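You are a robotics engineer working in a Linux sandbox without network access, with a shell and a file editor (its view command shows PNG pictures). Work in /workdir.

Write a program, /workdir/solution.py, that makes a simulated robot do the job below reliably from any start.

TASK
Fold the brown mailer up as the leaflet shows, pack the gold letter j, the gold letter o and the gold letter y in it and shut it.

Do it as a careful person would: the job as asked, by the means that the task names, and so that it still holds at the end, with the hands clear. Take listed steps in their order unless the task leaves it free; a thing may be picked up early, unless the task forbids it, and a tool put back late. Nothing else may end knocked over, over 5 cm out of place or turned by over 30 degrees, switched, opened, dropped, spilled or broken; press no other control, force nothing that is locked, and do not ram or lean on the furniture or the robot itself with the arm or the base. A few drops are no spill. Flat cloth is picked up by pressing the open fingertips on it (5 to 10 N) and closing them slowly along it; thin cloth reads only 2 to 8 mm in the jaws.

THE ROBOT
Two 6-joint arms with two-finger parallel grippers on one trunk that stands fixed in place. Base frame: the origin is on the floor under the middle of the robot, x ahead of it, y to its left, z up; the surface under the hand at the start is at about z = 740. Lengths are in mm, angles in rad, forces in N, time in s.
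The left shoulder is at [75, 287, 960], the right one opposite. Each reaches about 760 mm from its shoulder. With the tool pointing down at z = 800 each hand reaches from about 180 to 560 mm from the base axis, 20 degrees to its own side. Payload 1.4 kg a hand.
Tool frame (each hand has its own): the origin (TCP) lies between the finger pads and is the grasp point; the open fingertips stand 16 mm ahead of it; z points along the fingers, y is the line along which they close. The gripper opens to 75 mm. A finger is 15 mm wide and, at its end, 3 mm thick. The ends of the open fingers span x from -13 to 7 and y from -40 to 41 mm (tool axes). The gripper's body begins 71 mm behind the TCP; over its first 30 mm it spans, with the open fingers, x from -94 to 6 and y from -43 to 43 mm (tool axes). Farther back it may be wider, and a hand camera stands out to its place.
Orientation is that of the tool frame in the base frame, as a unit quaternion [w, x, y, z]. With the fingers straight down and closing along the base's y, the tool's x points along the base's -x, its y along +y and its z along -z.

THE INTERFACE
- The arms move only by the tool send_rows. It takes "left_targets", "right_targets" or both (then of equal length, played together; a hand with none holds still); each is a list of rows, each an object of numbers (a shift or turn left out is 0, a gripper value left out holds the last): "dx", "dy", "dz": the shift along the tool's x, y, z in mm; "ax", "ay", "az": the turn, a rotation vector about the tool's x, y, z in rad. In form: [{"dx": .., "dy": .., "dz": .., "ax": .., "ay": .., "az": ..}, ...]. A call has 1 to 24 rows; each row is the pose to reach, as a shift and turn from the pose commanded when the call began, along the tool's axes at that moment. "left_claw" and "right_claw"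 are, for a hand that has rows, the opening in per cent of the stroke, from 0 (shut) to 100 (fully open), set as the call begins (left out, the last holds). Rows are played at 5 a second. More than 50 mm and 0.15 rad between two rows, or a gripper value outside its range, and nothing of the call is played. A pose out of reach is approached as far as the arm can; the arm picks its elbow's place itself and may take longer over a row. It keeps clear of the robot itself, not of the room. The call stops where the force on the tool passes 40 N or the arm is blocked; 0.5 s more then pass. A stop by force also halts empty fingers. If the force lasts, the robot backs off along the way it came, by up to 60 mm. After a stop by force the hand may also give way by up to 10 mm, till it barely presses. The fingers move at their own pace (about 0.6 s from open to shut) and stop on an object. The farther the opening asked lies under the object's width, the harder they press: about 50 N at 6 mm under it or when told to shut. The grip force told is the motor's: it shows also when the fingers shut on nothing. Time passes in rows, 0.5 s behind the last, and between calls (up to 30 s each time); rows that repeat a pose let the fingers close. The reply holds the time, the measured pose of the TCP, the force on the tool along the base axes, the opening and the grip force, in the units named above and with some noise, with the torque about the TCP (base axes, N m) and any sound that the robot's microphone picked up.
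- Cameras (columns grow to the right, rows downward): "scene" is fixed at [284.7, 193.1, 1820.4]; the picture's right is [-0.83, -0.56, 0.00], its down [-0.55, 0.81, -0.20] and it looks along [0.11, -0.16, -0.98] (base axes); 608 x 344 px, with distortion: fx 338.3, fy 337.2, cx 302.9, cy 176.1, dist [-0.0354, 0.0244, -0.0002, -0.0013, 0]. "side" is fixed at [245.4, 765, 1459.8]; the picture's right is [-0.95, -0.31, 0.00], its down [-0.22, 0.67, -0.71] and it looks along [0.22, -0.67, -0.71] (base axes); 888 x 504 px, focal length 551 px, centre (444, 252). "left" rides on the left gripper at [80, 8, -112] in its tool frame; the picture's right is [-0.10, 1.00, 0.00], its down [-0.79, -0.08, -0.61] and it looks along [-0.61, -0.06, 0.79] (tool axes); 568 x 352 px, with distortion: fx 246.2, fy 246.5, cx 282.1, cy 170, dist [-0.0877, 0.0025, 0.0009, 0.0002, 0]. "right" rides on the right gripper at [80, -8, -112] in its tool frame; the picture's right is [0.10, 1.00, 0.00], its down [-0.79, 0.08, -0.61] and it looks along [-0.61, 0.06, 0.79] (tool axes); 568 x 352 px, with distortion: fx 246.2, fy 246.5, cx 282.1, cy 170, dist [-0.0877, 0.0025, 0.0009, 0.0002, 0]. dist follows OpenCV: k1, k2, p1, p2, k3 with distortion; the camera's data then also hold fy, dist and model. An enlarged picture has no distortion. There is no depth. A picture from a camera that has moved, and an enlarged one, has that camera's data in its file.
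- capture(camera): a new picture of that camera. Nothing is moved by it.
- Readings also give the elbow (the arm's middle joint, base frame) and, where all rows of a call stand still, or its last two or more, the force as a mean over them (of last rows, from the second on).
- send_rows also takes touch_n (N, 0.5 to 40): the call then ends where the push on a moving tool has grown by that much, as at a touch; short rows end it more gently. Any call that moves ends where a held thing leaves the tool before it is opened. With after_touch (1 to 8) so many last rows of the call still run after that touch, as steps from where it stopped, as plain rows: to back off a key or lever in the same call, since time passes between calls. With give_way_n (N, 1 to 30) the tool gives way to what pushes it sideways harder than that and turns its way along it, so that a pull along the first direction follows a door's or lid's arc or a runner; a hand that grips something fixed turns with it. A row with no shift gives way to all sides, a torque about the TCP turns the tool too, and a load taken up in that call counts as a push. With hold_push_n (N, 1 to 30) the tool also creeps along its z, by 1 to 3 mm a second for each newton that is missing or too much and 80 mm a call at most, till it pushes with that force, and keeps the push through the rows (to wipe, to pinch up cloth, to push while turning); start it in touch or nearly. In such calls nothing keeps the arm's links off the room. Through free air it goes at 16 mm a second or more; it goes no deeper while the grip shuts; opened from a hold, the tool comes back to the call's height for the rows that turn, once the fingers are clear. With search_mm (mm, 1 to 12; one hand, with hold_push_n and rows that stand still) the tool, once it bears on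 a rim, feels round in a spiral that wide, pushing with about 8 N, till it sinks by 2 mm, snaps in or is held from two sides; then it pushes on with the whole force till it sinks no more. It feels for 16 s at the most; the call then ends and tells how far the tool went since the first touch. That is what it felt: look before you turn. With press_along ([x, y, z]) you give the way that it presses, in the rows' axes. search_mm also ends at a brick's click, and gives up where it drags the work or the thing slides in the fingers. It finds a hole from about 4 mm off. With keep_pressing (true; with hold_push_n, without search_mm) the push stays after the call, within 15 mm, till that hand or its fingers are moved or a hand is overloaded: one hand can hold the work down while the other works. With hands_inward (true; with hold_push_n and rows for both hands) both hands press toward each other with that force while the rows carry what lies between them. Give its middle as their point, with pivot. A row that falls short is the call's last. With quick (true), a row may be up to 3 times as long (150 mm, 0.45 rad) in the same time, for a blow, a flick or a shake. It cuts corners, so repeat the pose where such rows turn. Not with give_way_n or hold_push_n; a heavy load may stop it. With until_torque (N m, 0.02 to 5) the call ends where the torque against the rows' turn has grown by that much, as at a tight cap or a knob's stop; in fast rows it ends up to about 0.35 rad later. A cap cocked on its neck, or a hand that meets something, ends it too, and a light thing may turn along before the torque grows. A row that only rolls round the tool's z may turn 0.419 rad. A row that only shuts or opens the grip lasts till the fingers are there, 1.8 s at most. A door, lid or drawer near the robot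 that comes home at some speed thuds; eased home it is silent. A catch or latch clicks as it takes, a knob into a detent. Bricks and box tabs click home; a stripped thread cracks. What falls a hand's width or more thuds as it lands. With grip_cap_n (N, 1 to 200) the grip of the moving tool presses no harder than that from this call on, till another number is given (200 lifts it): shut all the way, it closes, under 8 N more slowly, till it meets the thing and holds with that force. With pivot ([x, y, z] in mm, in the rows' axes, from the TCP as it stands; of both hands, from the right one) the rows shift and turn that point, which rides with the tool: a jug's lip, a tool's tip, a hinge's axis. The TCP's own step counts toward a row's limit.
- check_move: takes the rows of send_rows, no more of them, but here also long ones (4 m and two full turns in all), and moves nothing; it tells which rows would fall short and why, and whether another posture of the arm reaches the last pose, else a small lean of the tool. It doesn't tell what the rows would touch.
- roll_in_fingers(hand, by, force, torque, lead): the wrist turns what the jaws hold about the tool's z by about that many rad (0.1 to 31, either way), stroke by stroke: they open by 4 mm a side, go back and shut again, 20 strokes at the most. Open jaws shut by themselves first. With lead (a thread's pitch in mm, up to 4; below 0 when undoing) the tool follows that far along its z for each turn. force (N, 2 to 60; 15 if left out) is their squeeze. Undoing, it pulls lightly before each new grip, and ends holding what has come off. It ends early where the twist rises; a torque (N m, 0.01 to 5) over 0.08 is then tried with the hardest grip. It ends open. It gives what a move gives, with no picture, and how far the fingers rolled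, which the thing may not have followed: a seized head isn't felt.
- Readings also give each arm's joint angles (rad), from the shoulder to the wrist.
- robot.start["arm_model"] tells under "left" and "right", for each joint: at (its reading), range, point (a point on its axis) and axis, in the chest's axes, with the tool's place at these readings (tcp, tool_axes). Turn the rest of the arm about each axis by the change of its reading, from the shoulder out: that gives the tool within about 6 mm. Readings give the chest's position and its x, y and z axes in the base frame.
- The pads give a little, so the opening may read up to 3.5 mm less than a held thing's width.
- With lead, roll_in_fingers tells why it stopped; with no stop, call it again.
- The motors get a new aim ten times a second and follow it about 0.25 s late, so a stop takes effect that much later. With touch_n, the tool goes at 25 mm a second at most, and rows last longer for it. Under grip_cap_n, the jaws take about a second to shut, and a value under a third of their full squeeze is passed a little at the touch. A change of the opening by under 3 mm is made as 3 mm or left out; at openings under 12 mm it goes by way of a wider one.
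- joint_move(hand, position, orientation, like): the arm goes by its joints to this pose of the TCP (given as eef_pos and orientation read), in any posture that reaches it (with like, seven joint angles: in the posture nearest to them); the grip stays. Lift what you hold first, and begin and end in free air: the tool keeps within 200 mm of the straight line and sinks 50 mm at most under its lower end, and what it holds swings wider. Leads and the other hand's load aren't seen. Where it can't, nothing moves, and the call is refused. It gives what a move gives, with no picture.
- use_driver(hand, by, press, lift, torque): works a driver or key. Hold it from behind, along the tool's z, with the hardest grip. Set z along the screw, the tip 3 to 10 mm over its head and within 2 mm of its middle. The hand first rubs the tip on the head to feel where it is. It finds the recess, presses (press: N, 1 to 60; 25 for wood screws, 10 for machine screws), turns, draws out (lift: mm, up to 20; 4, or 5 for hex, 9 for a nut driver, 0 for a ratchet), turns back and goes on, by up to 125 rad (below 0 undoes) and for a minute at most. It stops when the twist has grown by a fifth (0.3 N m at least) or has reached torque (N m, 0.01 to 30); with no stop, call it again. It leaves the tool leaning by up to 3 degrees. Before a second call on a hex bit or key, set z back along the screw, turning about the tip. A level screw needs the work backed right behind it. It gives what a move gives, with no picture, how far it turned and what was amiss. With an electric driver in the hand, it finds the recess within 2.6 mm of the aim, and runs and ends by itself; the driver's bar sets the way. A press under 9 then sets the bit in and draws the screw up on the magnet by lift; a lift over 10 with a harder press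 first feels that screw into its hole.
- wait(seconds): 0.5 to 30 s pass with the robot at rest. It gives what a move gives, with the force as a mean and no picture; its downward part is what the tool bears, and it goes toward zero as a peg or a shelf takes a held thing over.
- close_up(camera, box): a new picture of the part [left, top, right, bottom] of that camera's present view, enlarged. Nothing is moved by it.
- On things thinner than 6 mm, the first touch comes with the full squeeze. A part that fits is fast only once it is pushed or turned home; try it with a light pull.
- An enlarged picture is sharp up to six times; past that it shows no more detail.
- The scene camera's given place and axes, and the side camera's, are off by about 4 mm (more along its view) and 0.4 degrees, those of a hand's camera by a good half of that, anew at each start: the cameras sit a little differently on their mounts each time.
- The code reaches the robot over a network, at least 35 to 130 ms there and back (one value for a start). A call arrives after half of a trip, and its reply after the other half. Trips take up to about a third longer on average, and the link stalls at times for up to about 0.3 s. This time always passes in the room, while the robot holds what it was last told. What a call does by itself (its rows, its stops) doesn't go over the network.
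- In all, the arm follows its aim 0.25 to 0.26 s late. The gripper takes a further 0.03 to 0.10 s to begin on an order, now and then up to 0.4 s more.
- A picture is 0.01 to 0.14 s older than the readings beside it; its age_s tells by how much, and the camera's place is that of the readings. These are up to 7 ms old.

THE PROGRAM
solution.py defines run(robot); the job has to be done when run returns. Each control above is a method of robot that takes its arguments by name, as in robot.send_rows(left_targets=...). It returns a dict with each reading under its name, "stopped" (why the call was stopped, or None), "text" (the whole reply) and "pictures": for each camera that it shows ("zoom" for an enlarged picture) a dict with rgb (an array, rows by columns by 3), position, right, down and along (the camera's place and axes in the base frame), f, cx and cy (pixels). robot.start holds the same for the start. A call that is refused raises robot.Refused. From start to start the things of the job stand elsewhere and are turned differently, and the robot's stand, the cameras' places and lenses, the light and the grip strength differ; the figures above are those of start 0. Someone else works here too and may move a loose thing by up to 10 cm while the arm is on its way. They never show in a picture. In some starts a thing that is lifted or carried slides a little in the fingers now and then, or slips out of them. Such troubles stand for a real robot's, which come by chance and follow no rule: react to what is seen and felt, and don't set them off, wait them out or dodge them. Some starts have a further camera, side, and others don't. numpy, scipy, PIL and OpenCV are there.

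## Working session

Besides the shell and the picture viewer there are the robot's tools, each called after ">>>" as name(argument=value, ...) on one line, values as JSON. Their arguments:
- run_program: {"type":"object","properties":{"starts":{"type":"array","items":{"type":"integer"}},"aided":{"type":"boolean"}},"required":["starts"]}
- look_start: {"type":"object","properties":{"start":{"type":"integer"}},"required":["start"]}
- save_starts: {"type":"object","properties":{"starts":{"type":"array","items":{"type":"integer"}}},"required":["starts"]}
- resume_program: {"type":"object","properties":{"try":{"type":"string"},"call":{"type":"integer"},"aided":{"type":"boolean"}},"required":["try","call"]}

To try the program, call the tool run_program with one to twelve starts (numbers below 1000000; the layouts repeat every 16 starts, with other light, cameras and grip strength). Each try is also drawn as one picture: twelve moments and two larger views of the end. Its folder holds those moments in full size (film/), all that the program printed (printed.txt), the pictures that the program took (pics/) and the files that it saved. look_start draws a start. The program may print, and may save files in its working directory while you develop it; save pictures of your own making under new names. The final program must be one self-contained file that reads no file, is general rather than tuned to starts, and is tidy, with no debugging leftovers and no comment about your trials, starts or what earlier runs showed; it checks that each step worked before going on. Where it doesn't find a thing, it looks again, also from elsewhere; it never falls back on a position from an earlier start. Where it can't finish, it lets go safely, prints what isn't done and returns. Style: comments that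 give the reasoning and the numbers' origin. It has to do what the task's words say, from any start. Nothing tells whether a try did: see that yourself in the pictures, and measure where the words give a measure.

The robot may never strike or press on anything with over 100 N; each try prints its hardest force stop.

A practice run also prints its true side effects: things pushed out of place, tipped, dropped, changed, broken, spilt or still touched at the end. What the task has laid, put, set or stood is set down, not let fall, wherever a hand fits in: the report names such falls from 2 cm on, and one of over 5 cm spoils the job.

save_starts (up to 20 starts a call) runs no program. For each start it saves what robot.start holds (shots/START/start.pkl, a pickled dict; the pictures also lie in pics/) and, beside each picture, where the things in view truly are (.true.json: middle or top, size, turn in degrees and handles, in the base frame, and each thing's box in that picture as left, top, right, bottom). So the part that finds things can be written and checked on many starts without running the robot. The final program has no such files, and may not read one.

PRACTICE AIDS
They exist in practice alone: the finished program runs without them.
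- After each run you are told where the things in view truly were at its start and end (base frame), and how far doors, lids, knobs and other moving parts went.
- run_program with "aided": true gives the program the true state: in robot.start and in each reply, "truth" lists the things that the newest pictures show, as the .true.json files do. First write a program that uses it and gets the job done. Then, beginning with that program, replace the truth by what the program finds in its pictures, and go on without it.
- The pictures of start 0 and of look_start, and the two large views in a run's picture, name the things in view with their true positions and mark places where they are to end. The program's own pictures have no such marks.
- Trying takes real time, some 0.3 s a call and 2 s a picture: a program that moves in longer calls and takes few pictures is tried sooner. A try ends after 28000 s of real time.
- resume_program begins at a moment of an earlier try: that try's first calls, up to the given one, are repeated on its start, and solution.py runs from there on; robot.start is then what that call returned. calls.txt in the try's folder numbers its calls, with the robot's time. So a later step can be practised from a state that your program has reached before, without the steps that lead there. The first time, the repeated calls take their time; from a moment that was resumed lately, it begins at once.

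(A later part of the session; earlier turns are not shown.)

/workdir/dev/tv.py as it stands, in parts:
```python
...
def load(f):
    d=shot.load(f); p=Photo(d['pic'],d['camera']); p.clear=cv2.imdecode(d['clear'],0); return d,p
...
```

```bash
cd /workdir; for s in 100 101 104 106 107; do echo "=== $s"; grep -v sighting runs/049_start$s/log.txt | cut -c1-150 | awk '/kept crease_flaps/{p=1} p' | awk '{print} /!! retreat/{n++; if(n>=2) exit}' | grep -v -e " fold " -e "rolled" | head -48; done
```

```text
=== 100
193 == kept crease_flaps t=400 box[382. 233.  -1.] t0 Li=20 Lfe=89 Lo=45 Lbe=89
202  look moved [ 3.7  1.9 -0.4] err [-0.8 -0.6 -0.7] share 0.98 239
208 wall 0+54 lean 11 l [-76.  95.  55.] F [-2.  1.  2.] w 2.3 box[385. 195.  22.] t1 Lfe=91 F=52
214  look moved [3.1 0.3 0.1] err [ 0.   0.  -0.7] share 1.00 303
217 wall 23+51 lean 18 l [-53.  96.  52.] F [-1.  0.  2.] w 2.3 box[386. 195.  22.] t2 Lfe=90 F=72
221 front held r [-25. -66.  78.] F [-0. -0.  5.] w 66.0 box[387. 196.  22.] t1 Rfe=89 F=73
224 front up r [-16. -71.  52.] F [-4. -1.  4.] w 66.0 box[427. 223.  30.] t0 Rfe=86 F=28
229  look moved [49.   9.7  8.7] err [-0.4 -1.   0. ] share 0.65 179
229 !! retreat Setback('the mailer has been moved') ['build_left_wall', 'prop_walls', 'raise_wall', 'pinch'] box[427. 223.  30.] t0 Rfe=85 Lbe=89 F=28
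237 survey [427. 223.  30.] F=33/nan B=0/nan Lo=41/42 Lt=3/1 Li=20/20
245  look moved [9.6 0.4 1. ] err [-0.9 -0.8 -0.4] share 0.97 244
251 wall 32+51 lean 22 l [-43.  95.  47.] F [-2.  0.  1.] w 2.3 box[389. 194.  23.] t1 Lfe=90 F=81
254 front held r [-14. -67.  78.] F [-1. -0.  6.] w 66.0 box[390. 195.  23.] t0 Rfe=84 F=82
257 front up r [ -8. -66.  75.] F [-1.  0.  8.] w 66.0 box[390. 195.  23.] t0 Rfe=86 F=87
260  look moved [-1.6 -1.7  0.1] err [-3.3 -1.6 -0.3] share 0.91 176
263 wall 0+63 lean -12 l [68. 97. 52.] F [ 1.  1. -0.] w 2.3 box[388. 194.  24.] t1 Lbe=90 B=60
272 wall 21+71 lean -15 l [39. 98. 42.] F [1. 0. 1.] w 2.3 box[388. 194.  24.] t0 Lbe=90 B=90
273 both held r [ -4. -66.  68.] F [-3. -1. 13.] w 66.0 box[388. 194.  24.] t0 Rfe=83 Rbe=89 B=90
274 both held r [ -5. -65.  68.] F [ 1.  0. 14.] w 66.0 box[388. 194.  24.] t0 Rfe=83 Rbe=89 B=90
278 helper off l [ 38. 207. 155.] F [ 2. -1. -1.] w 30.4 box[388. 194.  24.] t0 F=87 B=90 Lid=-0
281  look moved [-3.5  1.5 -0.4] err [-3.6 -0.6 -1.4] share 0.95 175
283 up l [-21. 118.  93.] F [ 2.  2. -1.] w 34.5 box[388. 194.  24.] t0 Lt=2 Li=21 Lo=86
284 roll l [-21. 106.  91.] F [1. 3. 1.] w 34.3 Lt=8 Li=29 Lo=90
285 roll l [-21. 102.  87.] F [0. 3. 4.] w 34.3 Lt=13 Li=38 Lo=90
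286 roll l [-22.  98.  83.] F [-0.  2.  5.] w 34.5 Lt=25 Li=44 Lo=90
287 roll l [-22.  96.  76.] F [ 1. -0.  5.] w 34.5 Lt=43 Li=44 Lo=90
288 roll l [-22.  96.  68.] F [ 1. -0.  5.] w 34.5 Lt=68 Lo=90 Li=43
293 shut l [-17.  89.  21.] F [-1. -1.  6.] w 24.6 box[388. 194.  24.] t0 Li=71 Lo=89 Lt=93
300  * heard: click, click
307  * right hand out of reach, approached as far as the arm can: row 5 (row 5: joint 4 at its end (1 is at the shoulder); short by 18.0 mm and 0.0 ra
307 !! retreat Setback("a pose was out of the right arm's reach") ['build_left_wall', 'go', 'move', 'play'] box[392. 192.  23.] t0 Lt=88 Lfe=90 Li=92 
=== 101
193 == kept crease_flaps t=404 box[364. 200.   0.] t0 Li=21 Lfe=90 Lo=45 Lbe=89
202  look moved [-2.1 -3.1 -1.4] err [ 0.1 -0.1  0.4] share 0.96 202
208 wall 0+51 lean 7 l [-82.  95.  56.] F [-3.  1.  2.] w 2.4 box[389. 189.  20.] t4 Lfe=90 F=34
214  look moved [ 7.5 -0.1 -0.4] err [0.5 0.7 0. ] share 1.00 313
218 wall 21+50 lean 16 l [-56.  95.  52.] F [-1.  1.  2.] w 2.4 box[387. 189.  20.] t1 Lfe=91 F=58
227 wall 34+49 lean 21 l [-43.  95.  48.] F [-2.  0.  0.] w 2.4 box[387. 188.  20.] t2 Lfe=90 F=70
231 front held r [-14. -65.  81.] F [-2. -0.  6.] w 66.2 box[388. 189.  19.] t1 Rfe=90 F=71
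234 front up r [ -9. -63.  79.] F [-2. -0.  8.] w 66.2 box[388. 189.  19.] t0 Rfe=95 F=74
239  look moved [-14.3  -0.4  -0.5] err [-15.8   0.    0.4] share 0.65 141
243 wall 0+66 lean -14 l [69. 99. 55.] F [1. 1. 0.] w 2.4 box[383. 190.  21.] t8 Lbe=90 B=55
251  look moved [-0.8 -1.1  0.9] err [-14.8  -1.5   0.3] share 0.65 136
254 wall 23+69 lean -13 l [41. 99. 44.] F [1. 1. 1.] w 2.4 box[382. 189.  22.] t6 Lbe=89 B=82
255 both held r [-18. -62.  69.] F [-3.  1. 12.] w 66.7 box[381. 189.  22.] t5 Rfe=99 Rbe=89 F=61 B=84
256 both held r [-45. -59.  58.] F [-0.  2. 12.] w 66.7 box[383. 189.  22.] t6 Rfe=104 F=42 Rbe=89 B=83
260 helper off l [ 43. 206. 160.] F [-0. -1.  0.] w 30.5 box[395. 180.  28.] t9 F=18 Lfe=88 Lbe=83
265 !! retreat Setback('the mailer does not look as it should') ['build_left_wall', 'roll_in', 'roll_flap', 'approach'] box[395. 179.  28.] t9 Rfe=136
275  * right hand out of reach, approached as far as the arm can: row 5 (row 5: joint 4 at its end (1 is at the shoulder); short by 11.0 mm and 0.017 
276 !! retreat Refused('it found no way there; nothing moved') ['attempt', '<lambda>', 'wall_stands', 'survey'] box[ 316. -436.  112.] t78 Rfe=59 F=20
=== 104
196 == kept crease_flaps t=397 box[388. 272.  -2.] t0 Li=20 Lfe=89 Lo=44 Lbe=88 Rfe=89
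205  look moved [ 4.7  5.6 -0.6] err [0.3 0.3 0.2] share 0.96 213
211 wall 0+45 lean 1 l [-86.  95.  53.] F [-1. -0.  4.] w 2.3 box[384. 198.  21.] t2 Lfe=90 F=42
220 wall 18+48 lean 11 l [-62.  95.  53.] F [-2.  1.  2.] w 2.3 box[384. 198.  21.] t2 Lfe=90 F=63
229 wall 30+47 lean 16 l [-48.  95.  49.] F [-1.  0.  0.] w 2.3 box[383. 199.  20.] t2 Lfe=90 F=74
233 front held r [-23. -67.  77.] F [-0.  0.  6.] w 66.1 box[384. 199.  20.] t1 Rfe=89 F=76
236 front up r [-19. -72.  50.] F [-3. -1.  3.] w 66.2 box[424. 228.  31.] t5 Rfe=93 F=19
241  look moved [54.7 15.   8.7] err [ 6.4  1.3 -1.6] share 0.60 167
241 !! retreat Setback('the mailer has been moved') ['build_left_wall', 'prop_walls', 'raise_wall', 'pinch'] box[424. 228.  31.] t5 Rfe=93 Lbe=89 F=19
249  look moved [-9.3 -0.2  0.7] err [0.1 0.7 0.1] share 1.00 380
249 survey [421. 227.  30.] F=30/nan B=-0/nan Lo=43/42 Lt=-2/1 Li=22/20
257  look moved [6.5 1.7 1. ] err [ 0.4  0.3 -0.2] share 0.94 214
263 wall 30+47 lean 16 l [-48.  96.  48.] F [-1.  1.  1.] w 2.3 box[386. 195.  22.] t1 Lfe=90 F=75
266 front held r [-21. -67.  77.] F [-0.  0.  5.] w 65.9 box[387. 195.  22.] t1 Rfe=89 F=76
269 front up r [-17. -70.  52.] F [-3. -1.  4.] w 66.1 box[425. 224.  31.] t0 Rfe=88 F=32
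274  look moved [48.7 11.9  8.3] err [0.6 0.  0.1] share 0.83 164
274 !! retreat Setback('the mailer has been moved') ['build_left_wall', 'prop_walls', 'raise_wall', 'pinch'] box[425. 224.  31.] t0 Rfe=88 Lbe=89 F=32
=== 106
194 == kept crease_flaps t=398 box[363. 198.   1.] t0 Li=20 Lfe=90 Lo=45 Lbe=89
203  look moved [-1.2 -3.2 -1.2] err [-1.5 -1.   0.3] share 0.97 237
209 wall 0+51 lean 7 l [-80.  96.  55.] F [-2. -0.  1.] w 2.4 box[382. 188.  21.] t0 Lfe=91 F=50
218 wall 21+50 lean 16 l [-56.  96.  52.] F [-1.  0.  1.] w 2.4 box[382. 189.  21.] t1 Lfe=91 F=71
227 wall 34+46 lean 16 l [-46.  96.  49.] F [-1.  1.  0.] w 2.4 box[382. 189.  21.] t1 Lfe=91 F=79
231 front held r [-16. -67.  81.] F [-5. -1.  8.] w 65.7 box[382. 189.  20.] t0 Rfe=90 F=79
234 front up r [ -6. -64.  78.] F [-2. -1.  8.] w 65.6 box[382. 189.  20.] t0 Rfe=93 F=88
240 wall 0+72 lean -19 l [59. 98. 53.] F [1. 1. 0.] w 2.4 box[381. 190.  21.] t0 Lbe=90 B=71
246  look moved [-2.8 -0.5  0.1] err [-3.6 -1.7  0. ] share 0.99 177
249 wall 27+65 lean -9 l [40. 96. 45.] F [1. 1. 0.] w 2.4 box[381. 188.  20.] t0 Lbe=90 B=91
250 both held r [ -2. -63.  70.] F [-0. -2. 15.] w 65.7 box[381. 188.  20.] t0 Rfe=90 Rbe=90 B=91
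251 both held r [ -2. -64.  69.] F [-3. -1. 15.] w 65.7 box[381. 188.  20.] t0 Rfe=90 Rbe=90 B=91
255 helper off l [ 42. 209. 160.] F [-2. -1.  0.] w 30.4 box[381. 188.  20.] t0 B=91 F=90 Lid=-1
258  look moved [ 0.4  3.6 -0.3] err [-2.   2.5  0.7] share 1.00 189
260 up l [-20. 118.  94.] F [1. 1. 1.] w 34.4 box[381. 188.  20.] t0 Li=21 Lt=2 Lo=85
261 roll l [-21. 105.  92.] F [1. 1. 1.] w 34.3 Lt=6 Li=27 Lo=90
262 roll l [-21. 100.  89.] F [1. 2. 4.] w 34.4 Lt=11 Li=37 Lo=90
263 roll l [-21.  96.  84.] F [2. 2. 6.] w 34.5 Lt=18 Li=48 Lo=90
264 roll l [-21.  94.  77.] F [1. 1. 6.] w 34.6 Lt=24 Li=65 Lo=90
265 roll l [-21.  96.  69.] F [1. 1. 6.] w 34.6 Lt=25 Li=93 Lo=90
270 shut l [-18.  91.  20.] F [ 0. -3.  2.] w 16.6 box[381. 189.  20.] t0 Lo=90 Li=128 Lt=43
304 !! retreat Setback('the tabs did not click') ['build_left_wall', 'roll_in', 'seat_tabs'] box[384. 189.  21.] t4 Lfe=90 Lo=90 Li=114 Lt=66 Lbe=90 R
312  look moved [ 3.9 -1.1  1.1] err [-0.6  0.2  0.8] share 0.99 403
312 survey [383. 190.  21.] F=53/nan B=44/nan Lo=47/48 Lt=49/38 Li=66/73
318 wall 52+40 lean 14 l [-45.  95.  69.] F [-5.  2. 14.] w 3.1 box[425. 198.  18.] t5 Lfe=88 F=41
321 front held r [  1. -64.  82.] F [-2. -1.  7.] w 65.6 box[437. 201.  17.] t0 Rfe=88 F=40
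324 front up r [ -6. -62.  79.] F [-1.  1.  9.] w 65.7 box[436. 201.  17.] t0 Rfe=90 F=34
329  look moved [53.8 -9.7 -4.3] err [-0.3  0.1  0.5] share 0.68 204
329 !! retreat Setback('the mailer has been moved') ['build_left_wall', 'prop_walls', 'raise_wall', 'pinch'] box[436. 201.  17.] t0 Li=74 Rfe=91 Lt=39
=== 107
263 == kept crease_flaps t=530 box[351. 198.   0.] t0 Li=21 Lfe=89 Lo=44 Lbe=89
278 wall 0+51 lean 7 l [-80.  95.  54.] F [-1.  1.  3.] w 2.4 box[381. 190.  20.] t1 Lfe=90 F=49
287 wall 21+50 lean 16 l [-55.  96.  52.] F [-2.  0.  1.] w 2.4 box[381. 190.  20.] t1 Lfe=90 F=70
296 wall 34+46 lean 16 l [-46.  95.  48.] F [-2.  0.  2.] w 2.4 box[382. 189.  20.] t1 Lfe=90 F=79
300 front held r [-19. -68.  77.] F [-1.  0.  5.] w 66.0 box[383. 190.  20.] t0 Rfe=89 F=79
303 front up r [-17. -72.  52.] F [1. 1. 3.] w 66.2 box[419. 216.  29.] t0 Rfe=85 F=32
308  look moved [45.3 11.9  9.5] err [-0.3 -0.4  0.6] share 0.63 164
308 !! retreat Setback('the mailer has been moved') ['build_left_wall', 'prop_walls', 'raise_wall', 'pinch'] box[419. 216.  29.] t0 Rfe=85 Lbe=89 F=32
315 survey [419. 215.  30.] F=36/nan B=-0/nan Lo=39/40 Lt=1/1 Li=23/21
323  look moved [6.5 1.5 0.8] err [ 0.1  0.1 -0.2] share 0.97 206
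329 wall 36+47 lean 19 l [-42.  95.  46.] F [-0.  0.  1.] w 2.4 box[385. 194.  23.] t1 Lfe=90 F=81
332 front held r [-14. -67.  76.] F [-0. -1.  6.] w 65.9 box[385. 194.  22.] t0 Rfe=84 F=82
335 front up r [ -5. -68.  73.] F [-3. -2.  8.] w 65.9 box[385. 194.  22.] t0 Rfe=85 F=88
341 wall 0+72 lean -19 l [60. 96. 53.] F [1. 1. 0.] w 2.4 box[385. 194.  23.] t0 Lbe=90 B=69
350 wall 27+65 lean -9 l [38. 96. 43.] F [1. 1. 1.] w 2.4 box[385. 194.  22.] t0 Lbe=91 B=90
351 both held r [ -4. -67.  65.] F [-3. -1. 12.] w 66.0 box[385. 194.  22.] t0 Rfe=84 Rbe=89 B=91
352 both held r [ -4. -67.  65.] F [ 1.  0. 14.] w 65.8 box[385. 194.  22.] t0 Rfe=83 Rbe=89 B=90
356 helper off l [ 36. 205. 157.] F [-0.  1. -1.] w 30.4 box[385. 194.  22.] t0 F=87 B=90 Lid=0
359  look moved [-1.8  1.9 -0.9] err [-2.8  0.7  0. ] share 0.99 201
361 up l [-22. 118.  93.] F [ 1.  1. -0.] w 34.3 box[385. 194.  22.] t0 Li=22 Lt=2 Lo=85
362 roll l [-23. 104.  91.] F [-0.  2.  1.] w 34.3 Lt=6 Li=28 Lo=90
363 roll l [-23. 100.  87.] F [-1.  1.  3.] w 34.3 Lt=11 Li=38 Lo=90
364 roll l [-23.  97.  83.] F [0. 2. 6.] w 34.4 Lt=18 Li=46 Lo=90
365 roll l [-23.  95.  77.] F [-0. -1.  6.] w 34.6 Lt=32 Li=50 Lo=90
366 roll l [-22.  96.  70.] F [ 0. -1.  5.] w 34.6 Lt=52 Li=52 Lo=89
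371 shut l [-17.  88.  21.] F [-0.  1.  5.] w 24.6 box[385. 194.  22.] t0 Li=68 Lo=89 Lt=95
374  * heard: click, click
383  look moved [ 3.5 -5.6  0.7] err [-1.9 -0.5  0.7] share 0.99 332
383 survey [388. 190.  23.] F=93/nan B=89/nan Lo=88/90 Lt=100/79 Li=84/100
383 == kept build_left_wall t=741 box[389. 191.  22.] t0 Lt=79 Lfe=90 Lo=90 Li=100 Lbe=90
386  look moved [-0.1  1.3  0.1] err [-2.   0.8  0.8] share 0.99 164
388 wall held l [-18.  94.  23.] F [ 0. -0.  0.] w 8.7 box[390. 190.  22.] t0 
389  look moved [ 0.3 -1.4 -0. ] err [-2.2  0.7  0.8] share 0.98 185
392  look moved [4.1 2.7 0.4] err [-2.6  0.3  0.4] share 0.98 170
394 up r [ -23. -123.   93.] F [-5. -3.  0.] w 34.1 box[384. 174.  22.] t0 Ri=79 Rt=10 Ro=36
395 roll r [ -23. -105.   90.] F [-1. -2.  1.] w 34.1 Ri=93 Rt=11 Ro=42
396 roll r [-26. -98.  81.] F [ 1. -1.  2.] w 34.1 Ri=108 Rt=10 Ro=40
397 roll r [-28. -98.  76.] F [ 1. -3.  5.] w 34.0 Ri=113 Rt=10 Ro=36
398 roll r [ -28. -101.   74.] F [-0. -3.  8.] w 33.9 Ri=113 Rt=10 Ro=34
399 roll r [ -28. -110.   55.] F [2. 0. 4.] w 34.2 Ri=129 Ro=17 Rt=10
404 shut r [-18. -93.  19.] F [-5. -3.  0.] w 4.6 box[384. 173.  22.] t0 Ro=14 Ri=93 Rt=1
438 !! retreat Setback('the tabs did not click') ['build_right_wall', 'roll_in', 'seat_tabs'] box[392. 183.  26.] t2 Rfe=86 Lfe=90 Lo=90 Li=102 Lt=78 
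```

```bash
cd /workdir; ls . dev dev/old pics | head -150 | tr '\n' ' '; python3 - <<'E'
import json
d=json.load(open('shots/0/pics/000_scene.true.json')) if __import__('os').path.exists('shots/0/pics/000_scene.true.json') else None
for t in (d if isinstance(d,list) else d.get('things',d)): print(str(t)[:330])
E
```

```text
.: NOTES.md dev geo.py mont.py pics rect.py runs shots show_truth.py solution.py start0 top16.py  dev: 004_start15.pkl 004_start6.pkl base.py build.py cal1.py cal2.py cal3.py clear.pkl clr.py dry.py fitclear.py fitclear2.py fitclear3.py fitk.py k1_geom.py k2_model.py k3_vision.py k4_arm.py k5_letters.py k6_work.py k7_look.py k8_fold.py k9_job.py lay.py mk.sh old shot.py t1.py t2.py t3.py t4.py t5.py t6.py t7.py t8.py tv.py tv1.py tv2.py x1.py x10.py x11.py x12.py x13.py x14.py x15.py x16.py x17.py x18.py x19.py x2.py x20.py x21.py x3.py x4.py x5.py x6.py x7.py x8.py x9.py xlib.py  dev/old: k1_geom.py k2_model.py k3_vision.py k4_arm.py k5_letters.py k6_work.py k7_job.py k7_job_047.py xlib.py  pics: all_scene.png all_side.png m.png {'name': 'brown mailer', 'centre': [359.0, 178.0, 741.0], 'size': [196.0, 123.0, 3.0], 'yaw': -94.0, 'tilt': 0, 'foot_top_z': [740.0, 743.0], 'box': [252, 187, 314, 260]}
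{'name': 'gold letter j', 'centre': [430.0, -298.0, 757.0], 'size': [44.0, 57.0, 16.0], 'yaw': -148.0, 'tilt': 0, 'foot_top_z': [749.0, 765.0], 'box': [343, 92, 348, 99]}
{'name': 'brown mailer inside', 'top': [363.0, 177.0, 743.0], 'size': [152.0, 96.0], 'yaw': -94.0}
{'name': 'gold letter o', 'centre': [384.0, -223.0, 757.0], 'size': [45.0, 57.0, 16.0], 'yaw': -148.0, 'tilt': 0, 'foot_top_z': [749.0, 765.0], 'box': [342, 113, 355, 126]}
{'name': 'gold letter y', 'centre': [338.0, -148.0, 757.0], 'size': [45.0, 57.0, 16.0], 'yaw': -148.0, 'tilt': 0, 'foot_top_z': [749.0, 765.0], 'box': [342, 134, 356, 152]}
{'name': 'brown mailer right front ear', 'centre': [253.0, 62.0, 741.0], 'handles': [[256.0, 40.0, 741.0]], 'moves': 'turns', 'axis': [-1.0, 0.06, 0.0], 'pivot': [253.0, 89.0, 741.0], 'now': -0.0, 'shut_open': [90.0, 0.0]}
{'name': 'brown mailer front wall', 'centre': [260.0, 184.0, 741.0], 'moves': 'turns', 'axis': [0.06, 1.0, 0.0], 'pivot': [297.0, 182.0, 741.0], 'now': 0.0, 'shut_open': [90.0, 0.0], 'box': [284, 222, 331, 275]}
{'name': 'brown mailer right outer wall', 'centre': [350.0, 42.0, 741.0], 'moves': 'turns', 'axis': [-1.0, 0.06, 0.0], 'pivot': [352.0, 80.0, 741.0], 'now': 0.0, 'shut_open': [90.0, 0.0], 'box': [290, 169, 309, 194]}
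{'name': 'order board', 'centre': [384.0, -223.0, 744.0], 'size': [110.0, 270.0, 9.0], 'yaw': -148.0, 'tilt': 0, 'foot_top_z': [740.0, 749.0], 'box': [331, 81, 365, 159]}
{'name': 'brown mailer right wall top', 'centre': [347.0, 1.0, 741.0], 'moves': 'turns', 'axis': [-1.0, 0.06, 0.0], 'pivot': [348.0, 5.0, 741.0], 'now': 0.0, 'shut_open': [90.0, 0.0]}
{'name': 'brown mailer right inner wall', 'centre': [345.0, -39.0, 741.0], 'handles': [[343.0, -68.0, 741.0]], 'moves': 'turns', 'axis': [-1.0, 0.06, 0.0], 'pivot': [347.0, -2.0, 741.0], 'now': 0.0, 'shut_open': [90.0, 0.0]}
{'name': 'brown mailer right back ear', 'centre': [448.0, 49.0, 741.0], 'handles': [[443.0, 27.0, 741.0]], 'moves': 'turns', 'axis': [-1.0, 0.06, 0.0], 'pivot': [452.0, 77.0, 741.0], 'now': 0.0, 'shut_open': [90.0, 0.0], 'box': [273, 164, 300, 187]}
{'name': 'brown mailer back wall', 'centre': [458.0, 171.0, 741.0], 'moves': 'turns', 'axis': [-0.06, -1.0, 0.0], 'pivot': [420.0, 174.0, 741.0], 'now': -0.0, 'shut_open': [90.0, 0.0], 'box': [234, 174, 290, 235]}
{'name': 'brown mailer left front ear', 'centre': [269.0, 306.0, 741.0], 'handles': [[275.0, 328.0, 741.0]], 'moves': 'turns', 'axis': [1.0, -0.06, 0.0], 'pivot': [265.0, 279.0, 741.0], 'now': -0.0, 'shut_open': [90.0, 0.0], 'box': [273, 260, 302, 286]}
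{'name': 'brown mailer left outer wall', 'centre': [368.0, 313.0, 741.0], 'moves': 'turns', 'axis': [1.0, -0.06, 0.0], 'pivot': [365.0, 276.0, 741.0], 'now': 0.0, 'shut_open': [90.0, 0.0], 'box': [236, 236, 283, 280]}
{'name': 'brown mailer right lid wing', 'centre': [547.0, 50.0, 741.0], 'handles': [[557.0, 20.0, 741.0]], 'moves': 'turns', 'axis': [-1.0, 0.06, 0.0], 'pivot': [548.0, 78.0, 741.0], 'now': 0.0, 'shut_open': [90.0, 0.0], 'box': [244, 144, 273, 174]}
```

```bash
cd /workdir; ls runs | tr '\n' ' '
```

```text
002_start0 003_start0 004_start15 004_start6 005_start10 006_start10 007_start10 008_start10 009_start10 010_start10 011_start10 012_start10 013_start10 014_start10 015_start10 016_start10 017_start10 018_start10 019_start10 020_start10 021_start10 022_start10 023_start10 024_start10 025_start10 026_start10 027_start10 028_start10 029_start10 030_start10 031_start10 032_start10 033_start10 034_start10 035_start10 036_start10 037_start10 038_start10 039_start10 040_start10 041_start10 042_start10 043_start10 044_start10 045_start10 046_start1 046_start12 046_start15 046_start9 047_start1 047_start9 048_start1 048_start14 049_start100 049_start101 049_start102 049_start103 049_start104 049_start105 049_start106 049_start107 049_start96 049_start97 049_start98 049_start99 
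```

View /workdir/start0/pics/000_side.png

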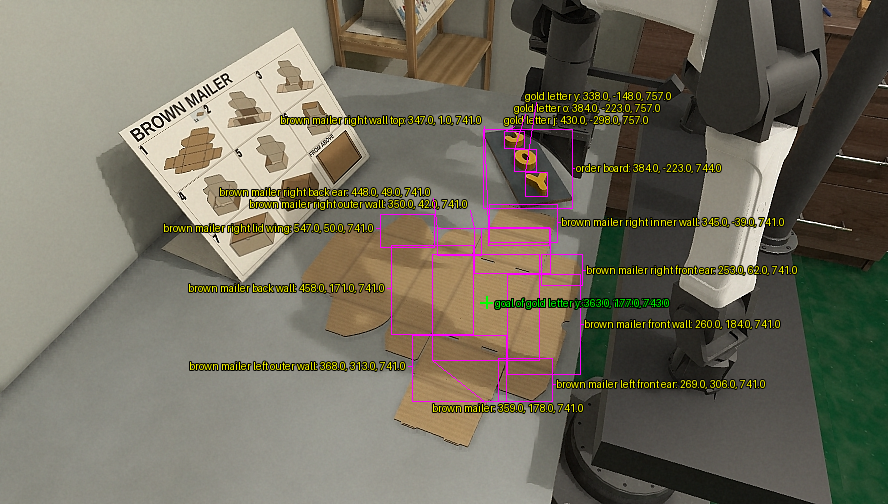

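```bash
cd /workdir
for s in 98 99 102 105; do echo "=== $s"; cut -c1-170 runs/049_start$s/log.txt | head -30; done; tail -3 runs/049_start98/calls.txt | cut -c1-300
```

```text
=== 98
4 frame [ -4.  -10.3   0.2]
4  look moved [-64.9  56.   22.2] err [-0.  0.  0.] share 1.00 329
7  * left hand out of reach, approached as far as the arm can: row 9 (row 9: the arm would meet the robot's body; short by 13.0 mm and 0.052 rad)
8 !! retreat Refused('it found no way there; nothing moved') ['locate', '<genexpr>', 'calibrate', 'travel'] box[335. 106.  22.] t0 
11  * left hand out of reach, approached as far as the arm can: row 5 (row 5: joint 4 at its end (1 is at the shoulder); short by 3.0 mm and 0.017 rad)
12 STOPPED Refused('it found no way there; nothing moved')
=== 99
4 frame [ 4.9 -5.2  0.1]
4  look moved [-58.1 165.8   0.1] err [0. 0. 0.] share 1.00 327
9 sighting left 0.99 141 [-3.6  7.1 -1.7 -0.   0.2  1.8]
12 sighting left 1.00 145 [-1.3  2.7 -0.1 -0.2 -0.3  0.2]
15 sighting left 0.98 125 [-1.4  1.2 -1.8  0.2 -0.2  0. ]
16  * left hand out of reach, approached as far as the arm can: row 13 (row 13: the arm would meet the robot's body; short by 4.0 mm and 0.017 rad)
17 !! retreat Refused('it found no way there; nothing moved') ['locate', '<genexpr>', 'calibrate', 'travel'] box[342. 216.   0.] t0 
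19  * left hand out of reach, approached as far as the arm can: row 1 (row 1: the arm would meet the robot's body; short by 16.0 mm and 0.0 rad)
20  * left hand out of reach, approached as far as the arm can: row 2 (row 2: the arm would meet the robot's body; short by 16.0 mm and 0.07 rad)
20 STOPPED Refused('it found no way there; nothing moved')
=== 102
4 frame [ 2.5 10.4  0.5]
4  look moved [-91.3  78.6 -12.5] err [ 0. -0.  0.] share 0.96 331
9 sighting left 0.98 159 [-11.6   0.9  -7.9   3.3  -2.9  -1. ]
12 sighting left 0.62 125 [ 0.2 -7.1 10.1 -0.3 -1.1  0. ]
15 sighting left 0.81 74 [-2.3 -1.8  4.2  0.5 -0.2  0.7]
18 sighting left 0.98 128 [ 0.2 -0.3  4.9  0.6 -0.4  0.3]
21 sighting left 0.23 7 [ 0.2 -3.   1.1 -0.   0.3 -0.1]
24 sighting left 1.00 123 [-0.8 -2.2  1.5  0.1 -0.2  0. ]
27 sighting left 0.84 125 [-1.5 -2.5  0.2 -0.1 -0.   0. ]
29 survey [309. 129. -12.] 
34 sighting left 0.92 173 [-0.1 -0.5  0.2 -0.   0.2 -0. ]
37 sighting left 0.98 112 [-1.3 -0.9  4.1 -0.3 -0.5 -0.3]
40 sighting left 0.84 90 [-2.5  2.8 -4.7  0.6  0.8  0.2]
43 sighting left 0.98 121 [ 3.3  3.3 -0.2 -0.1 -0.   0.1]
46 sighting left 0.87 130 [-0.1  0.8 -0.2 -0.1 -0.3  0.3]
49 sighting left 1.00 95 [-0.3 -0.1 -0.9  0.4 -0.1 -0.1]
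52 sighting left 0.81 129 [-1.5  1.5 -1.9  0.2  0.9  0.1]
54 survey [309. 129. -12.] 
59 sighting left 0.90 173 [ 0.1 -0.3  0.7  0.1  0.   0.1]
62 sighting left 0.67 134 [-0.2  0.   3.9 -0.3 -0.2 -0.4]
65 sighting left 0.86 83 [-3.7  3.1 -4.1  0.5  0.5  0.1]
68 sighting left 0.98 123 [ 2.5  3.   1.1 -0.  -0.2 -0.1]
71 sighting left 0.86 129 [ 3.5  0.  -1.2 -0.1 -0.2  0.2]
74 sighting left 1.00 105 [-0.1 -1.1  0.1  0.  -0.  -0.2]
77 sighting left 0.78 130 [-2.6  1.6 -0.6 -0.   1.1  0.2]
79 survey [309. 129. -12.] 
79 !! retreat Unfinished("the left hand's camera does not make out the blank") ['locate'] box[309. 129. -12.] t0 
79 STOPPED Unfinished("the left hand's camera does not make out the blank")
=== 105
4 frame [ 0.5 -0.3 -0. ]
4  look moved [-117.6    1.6  -16. ] err [0. 0. 0.] share 0.92 326
9 sighting left 1.00 145 [-26.6  -6.1  -6.8   1.2  -0.3  -5.1]
12 sighting left 0.73 142 [ 6.5  8.9  3.8  0.3  0.8 -0.3]
15 sighting left 0.94 141 [ 7.3  7.8  6.1  0.   0.5 -0. ]
18 sighting left 0.76 97 [-0.3 -2.1  0.3 -0.  -0.1  0.2]
21 sighting left 0.75 135 [ 1.   1.6 -0.7  0.2 -0.1  0.5]
24 sighting left 1.00 124 [-0.3 -0.4  0.6  0.2 -0.  -0. ]
27 sighting left 1.00 119 [ 1.3 -2.3  0.  -0.1  0.1  0.1]
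29 survey [282.  51. -16.] 
34 sighting left 0.93 141 [-0.3 -0.2  0.7  0.1 -0.   0.1]
37 sighting left 0.75 138 [ 1.6  2.5 -0.  -0.3  0.2 -0.1]
40 sighting left 0.97 146 [ 5.1  4.3  3.1 -0.  -0.3  0.2]
43 sighting left 0.81 94 [-0.7 -2.  -1.3 -0.2  0.1 -0.2]
46 sighting left 0.75 134 [ 1.8  0.4 -0.5 -0.1 -0.   0.3]
49 sighting left 1.00 124 [-0.7 -0.8  0.  -0.   0.  -0.2]
52 sighting left 1.00 118 [-0.3 -0.9 -0.4 -0.1  0.2  0.1]
54 survey [282.  51. -16.] 
59 sighting left 0.94 147 [-0.1 -0.3 -0.1 -0.   0.  -0. ]
62 sighting left 0.74 139 [ 1.7  1.6  0.9 -0.4  0.1 -0. ]
65 sighting left 0.99 142 [ 5.3  4.2  3.3 -0.  -0.3  0.3]
68 sighting left 0.81 95 [ 0.1 -1.6 -0.7 -0.3 -0.1 -0.1]
71 sighting left 0.76 134 [ 0.9 -0.4 -0.5 -0.1  0.   0.2]
74 sighting left 1.00 123 [-0.6 -0.4  0.2  0.   0.1 -0.1]
77 sighting left 1.00 119 [-0.1 -1.3 -0.1 -0.1  0.1  0.1]
79 survey [282.  51. -16.] 
79 !! retreat Unfinished("the left hand's camera does not make out the blank") ['locate'] box[282.  52. -16.] t0 
79 STOPPED Unfinished("the left hand's camera does not make out the blank")
9 10.9 s send_rows
10 12.5 s send_rows
11 13.4 s joint_move
```

```bash
cd /workdir/dev; cat mk.sh build.py dry.py; ls ../runs/049_start96 | tr '\n' ' '; for s in 96 97 100 101 103 104 106 107; do ls ../runs/049_start$s/*_*.pkl | xargs -n1 basename | tr '\n' ' '; ls ../runs/049_start$s/pics | grep -c side; done
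```

```text
#!/bin/bash
# mk.sh xN.py [pkl]: build a dev solution (keeps DEV notes) and dry-run it
cd /workdir/dev; cat $(ls k[0-9]_*.py) xlib.py $1 | grep -v '^from [kx][0-9l].*# DEV$' > ../solution.py
python3 dry.py ${START:-10} ${2:-$(grep -o "/workdir/runs/[^']*pkl" $1 | head -1)}
import sys,re
out=[]
for f in sys.argv[1:]:
    out.append(''.join(l for l in open('/workdir/dev/'+f) if not l.rstrip().endswith('# DEV')))
open('/workdir/solution.py','w').write('\n'.join(out))
"""Dry run of solution.py on a perfect kinematic robot: reach margins, hand-hand and hand-card clearance."""
import sys,pickle,runpy,os,traceback,builtins
sys.path.insert(0,'/workdir/dev')
from k4_arm import *
def hand_sdf(P,w):
    x,y,z=P.T; a=np.abs(y)-w/2
    th=np.maximum(3+(16-z)*.152,6.5+(-7-z)*.44)
    fin=np.max([-a,(a-th)*.92,z-16,x-7,((-6-x)*71+(z-16)*88)/113,-68-z,-94-x],0)
    box=lambda c,h: np.linalg.norm(np.maximum(np.abs(P-c)-h,0),axis=1)+np.minimum((np.abs(P-c)-h).max(1),0)
    mot=np.maximum(np.hypot(x+44,y)-32,np.abs(z+150)-70)
    return fin,np.min([box([-44,0,-76],[50,45,8]),mot,box([86,0,-120],[16,22,15]),box([30,0,-122],[50,12,7])],0)
def hand_pts(w):
    p=[]
    for s in(1,-1):
        for z in np.arange(16,-69,-7.):
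            th=max(3+(16-z)*.152,6.5+(-7-z)*.44)
            for x in np.linspace(max(-6-(16-z)*88/71,-94),7,6): p+=[[x,s*w/2,z],[x,s*(w/2+th),z]]
    p+=[[x,y,z] for x in np.linspace(-94,6,6) for y in(-45,0,45) for z in(-68,-84)]
    p+=[[-44+32*np.cos(a),32*np.sin(a),z] for a in np.arange(8)*.785 for z in np.arange(-90,-230,-20)]
    p+=[[x,y,z] for x in(20,45,70,102) for y in(-20,20) for z in(-105,-135)]
    return np.array(p)
def samples(c):
    c=np.array(c,np.float32); g=np.array([(u,v) for u in np.arange(c[:,0].min(),c[:,0].max(),4) for v in np.arange(c[:,1].min(),c[:,1].max(),4) if cv2.pointPolygonTest(c,(float(u),float(v)),False)>=0])
    e=np.concatenate([np.linspace(a,b,int(np.linalg.norm(b-a)/3)+2) for a,b in zip(c,np.roll(c,-1,0))])
    g=np.r_[g,e]; return np.c_[g,np.full(len(g),1.5)]
SAMP={n:samples(p[3]) for n,p in PANELS.items()}
class Refused(Exception): pass
WORST={}
class Fake:
    Refused=Refused; dry=True; work=None
    def __init__(s,start,reads):
        s.start=start; s.T=reads; s.n=0; s.w={'left':75,'right':75}
    def rep(s):
        s.n+=1
        r=dict(stopped=None,text='',truth=[],pictures={c:p for c,p in s.start['pictures'].items()},time_s=s.n); r['pictures']['zoom']=r['pictures']['scene']
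        st=[f.name for f in traceback.extract_stack()]; fw=max([0]+[v for k,v in dict(straddle=60,hold_wall=9,pinch=2.4,raise_wall=2.4,hold_lid=2.4,pack=10).items() if k in st and 'travel' not in st or k=='pack' and k in st])
        if 'seat_tabs' in st: r['heard']='click'
        for h,T in s.T.items():
            r.update({h+'_eef_pos':T[:3,3].tolist(),h+'_orientation':to_quaternion(T[:3,:3]),h+'_wrist_force':[0,0,0],h+'_ft_torque':[0,0,0],h+'_width':max(s.w[h],fw),h+'_grasp_force':0})
        return r
    def flag(s,kind,val,info=''):
        fr=tuple(f.lineno for f in traceback.extract_stack() if f.filename.endswith('solution.py') and f.name not in('move','play','go','g','travel','approach','run','<module>','attempt','park','reach'))
        nm=[f.name for f in traceback.extract_stack() if f.filename.endswith('solution.py') and f.name not in('move','play','go','g')][-1]
        k=(getattr(s.work,'stage',''),nm,fr[-1:],kind)
        if k not in WORST or val<WORST[k][0]: WORST[k]=(val,s.n,info)
    def chk(s,h,T):
        side=1 if h=='left' else -1; oh='left' if h=='right' else 'right'
        q,m=inverse(side,T); b=beam_clearance(side,T); o=s.T[oh]; w=np.array([[-46,0,z] for z in(-160,-178,-195)])
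        d=np.linalg.norm(apply(T,w)[:,None]-apply(o,w)[None],axis=2).min()-135
        if m<.04: s.flag(h[0]+' joint',m*100,q.round(2))
        if b<5: s.flag(h[0]+' beam',b)
        if d<5: s.flag(h[0]+' wrists',d)
        W=s.work
        if W is None: return
        A,B=(W.left,W.right) if side>0 else (W.right,W.left)
        Tt,Ot=true_tool(side,A.errors,T),true_tool(-side,B.errors,o)
        if np.linalg.norm(Tt[:3,3]-Ot[:3,3])<400:
            d=np.min(hand_sdf(apply(inv(Ot)@Tt,hand_pts(s.w[h])),s.w[oh]))
            if d<12: s.flag(h[0]+' hands',d)
        P=apply(Tt,hand_pts(s.w[h])); low=P[hand_pts(s.w[h])[:,2]<-30][:,2].min()-TABLE
        if low<5 and os.environ.get('CARD'): s.flag(h[0]+' table',low)
        if os.environ.get('CARD'):
            for n,M in panel_poses(W.angles).items():
                if n=='floor' or abs(M[2,2]-1)<1e-6 and abs(M[2,3])<1e-3: continue
                P=apply(inv(Tt)@W.box@M,SAMP[n]); f,bd=hand_sdf(P,s.w[h]); f=np.where(P[:,2]>-12,99,f)
                d=min(f.min(),bd.min())
                if d<1.5: s.flag(h[0]+' card '+str(n),d)
    def joint_move(s,hand,position,orientation):
        s.T[hand]=pose(position,from_quaternion(orientation)); s.chk(hand,s.T[hand]); return s.rep()
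    def send_rows(s,**k):
        T0=dict(s.T); hs=[h for h in s.T if h+'_targets' in k]
        for h in hs:
            if h+'_claw' in k: s.w[h]=k[h+'_claw']*.75
        for i in range(len(k[hs[0]+'_targets'])):
            for h in hs:
                row=k[h+'_targets'][i]; s.T[h]=T0[h]@twist(np.array([row.get(a,0) for a in('dx','dy','dz','ax','ay','az')],float))
            for h in hs: s.chk(h,s.T[h])
        return s.rep()
    def capture(s,**k): return {a:b for a,b in s.rep().items() if a in('stopped','text','truth','pictures')}
    close_up=capture
    def __getattr__(s,n): return lambda **k:s.rep()
st=pickle.load(open(f'/workdir/shots/{sys.argv[1]}/start.pkl','rb'))
d=pickle.load(open(sys.argv[2],'rb'))['arms'] if len(sys.argv)>2 else {h:dict(command=Arm(h,st).read) for h in('left','right')}
os.makedirs('/tmp/dry',exist_ok=True); os.chdir('/tmp/dry'); 
F=Fake(st,{h:d[h]['command'] for h in d})
runpy.run_path('/workdir/solution.py')['run'](F)
for k,v in WORST.items(): print('!!',k[0],k[1],*k[2],k[3],'%.0f'%v[0],'call',v[1],v[2],file=sys.stderr)
print('dry ok, calls',F.n,file=sys.stderr)
build_left_wall_366.pkl cal_54.pkl calls.txt crease_flaps_212.pkl film film.png log.txt pics printed.txt shot003.pkl shot004.pkl shot006.pkl shot009.pkl shot012.pkl shot015.pkl shot018.pkl shot021.pkl shot024.pkl shot027.pkl shot029.pkl shot031.pkl shot034.pkl shot037.pkl shot040.pkl shot043.pkl shot046.pkl shot049.pkl shot052.pkl shot054.pkl shot056.pkl shot059.pkl shot070.pkl shot073.pkl shot077.pkl shot086.pkl shot093.pkl shot096.pkl shot102.pkl shot105.pkl shot115.pkl shot124.pkl shot133.pkl shot142.pkl shot153.pkl shot157.pkl shot165.pkl shot170.pkl shot176.pkl shot184.pkl shot188.pkl shot192.pkl shot201.pkl shot205.pkl shot212.pkl shot215.pkl shot221.pkl shot224.pkl shot233.pkl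 shot242.pkl shot255.pkl shot256.pkl shot257.pkl shot265.pkl shot267.pkl shot273.pkl shot276.pkl shot288.pkl shot289.pkl shot290.pkl shot298.pkl shot300.pkl shot306.pkl shot309.pkl shot321.pkl shot330.pkl shot342.pkl shot366.pkl shot369.pkl shot372.pkl shot375.pkl shot430.pkl shot431.pkl shot432.pkl shot440.pkl shot441.pkl shot442.pkl shot446.pkl shot447.pkl shot448.pkl solution.py stand_ears_184.pkl stand_first_ear_93.pkl build_left_wall_366.pkl cal_54.pkl crease_flaps_212.pkl stand_ears_184.pkl stand_first_ear_93.pkl 2
cal_54.pkl crease_flaps_194.pkl stand_ears_166.pkl stand_first_ear_75.pkl 2
build_left_wall_315.pkl cal_54.pkl crease_flaps_193.pkl stand_ears_165.pkl stand_first_ear_75.pkl 2
cal_56.pkl crease_flaps_193.pkl stand_ears_165.pkl stand_first_ear_77.pkl 2
build_left_wall_340.pkl cal_106.pkl crease_flaps_243.pkl stand_ears_215.pkl stand_first_ear_127.pkl 2
build_left_wall_388.pkl cal_55.pkl crease_flaps_196.pkl stand_ears_168.pkl stand_first_ear_76.pkl 2
cal_54.pkl crease_flaps_194.pkl stand_ears_166.pkl stand_first_ear_75.pkl 2
build_left_wall_383.pkl cal_55.pkl crease_flaps_263.pkl stand_ears_235.pkl stand_first_ear_76.pkl 2
```

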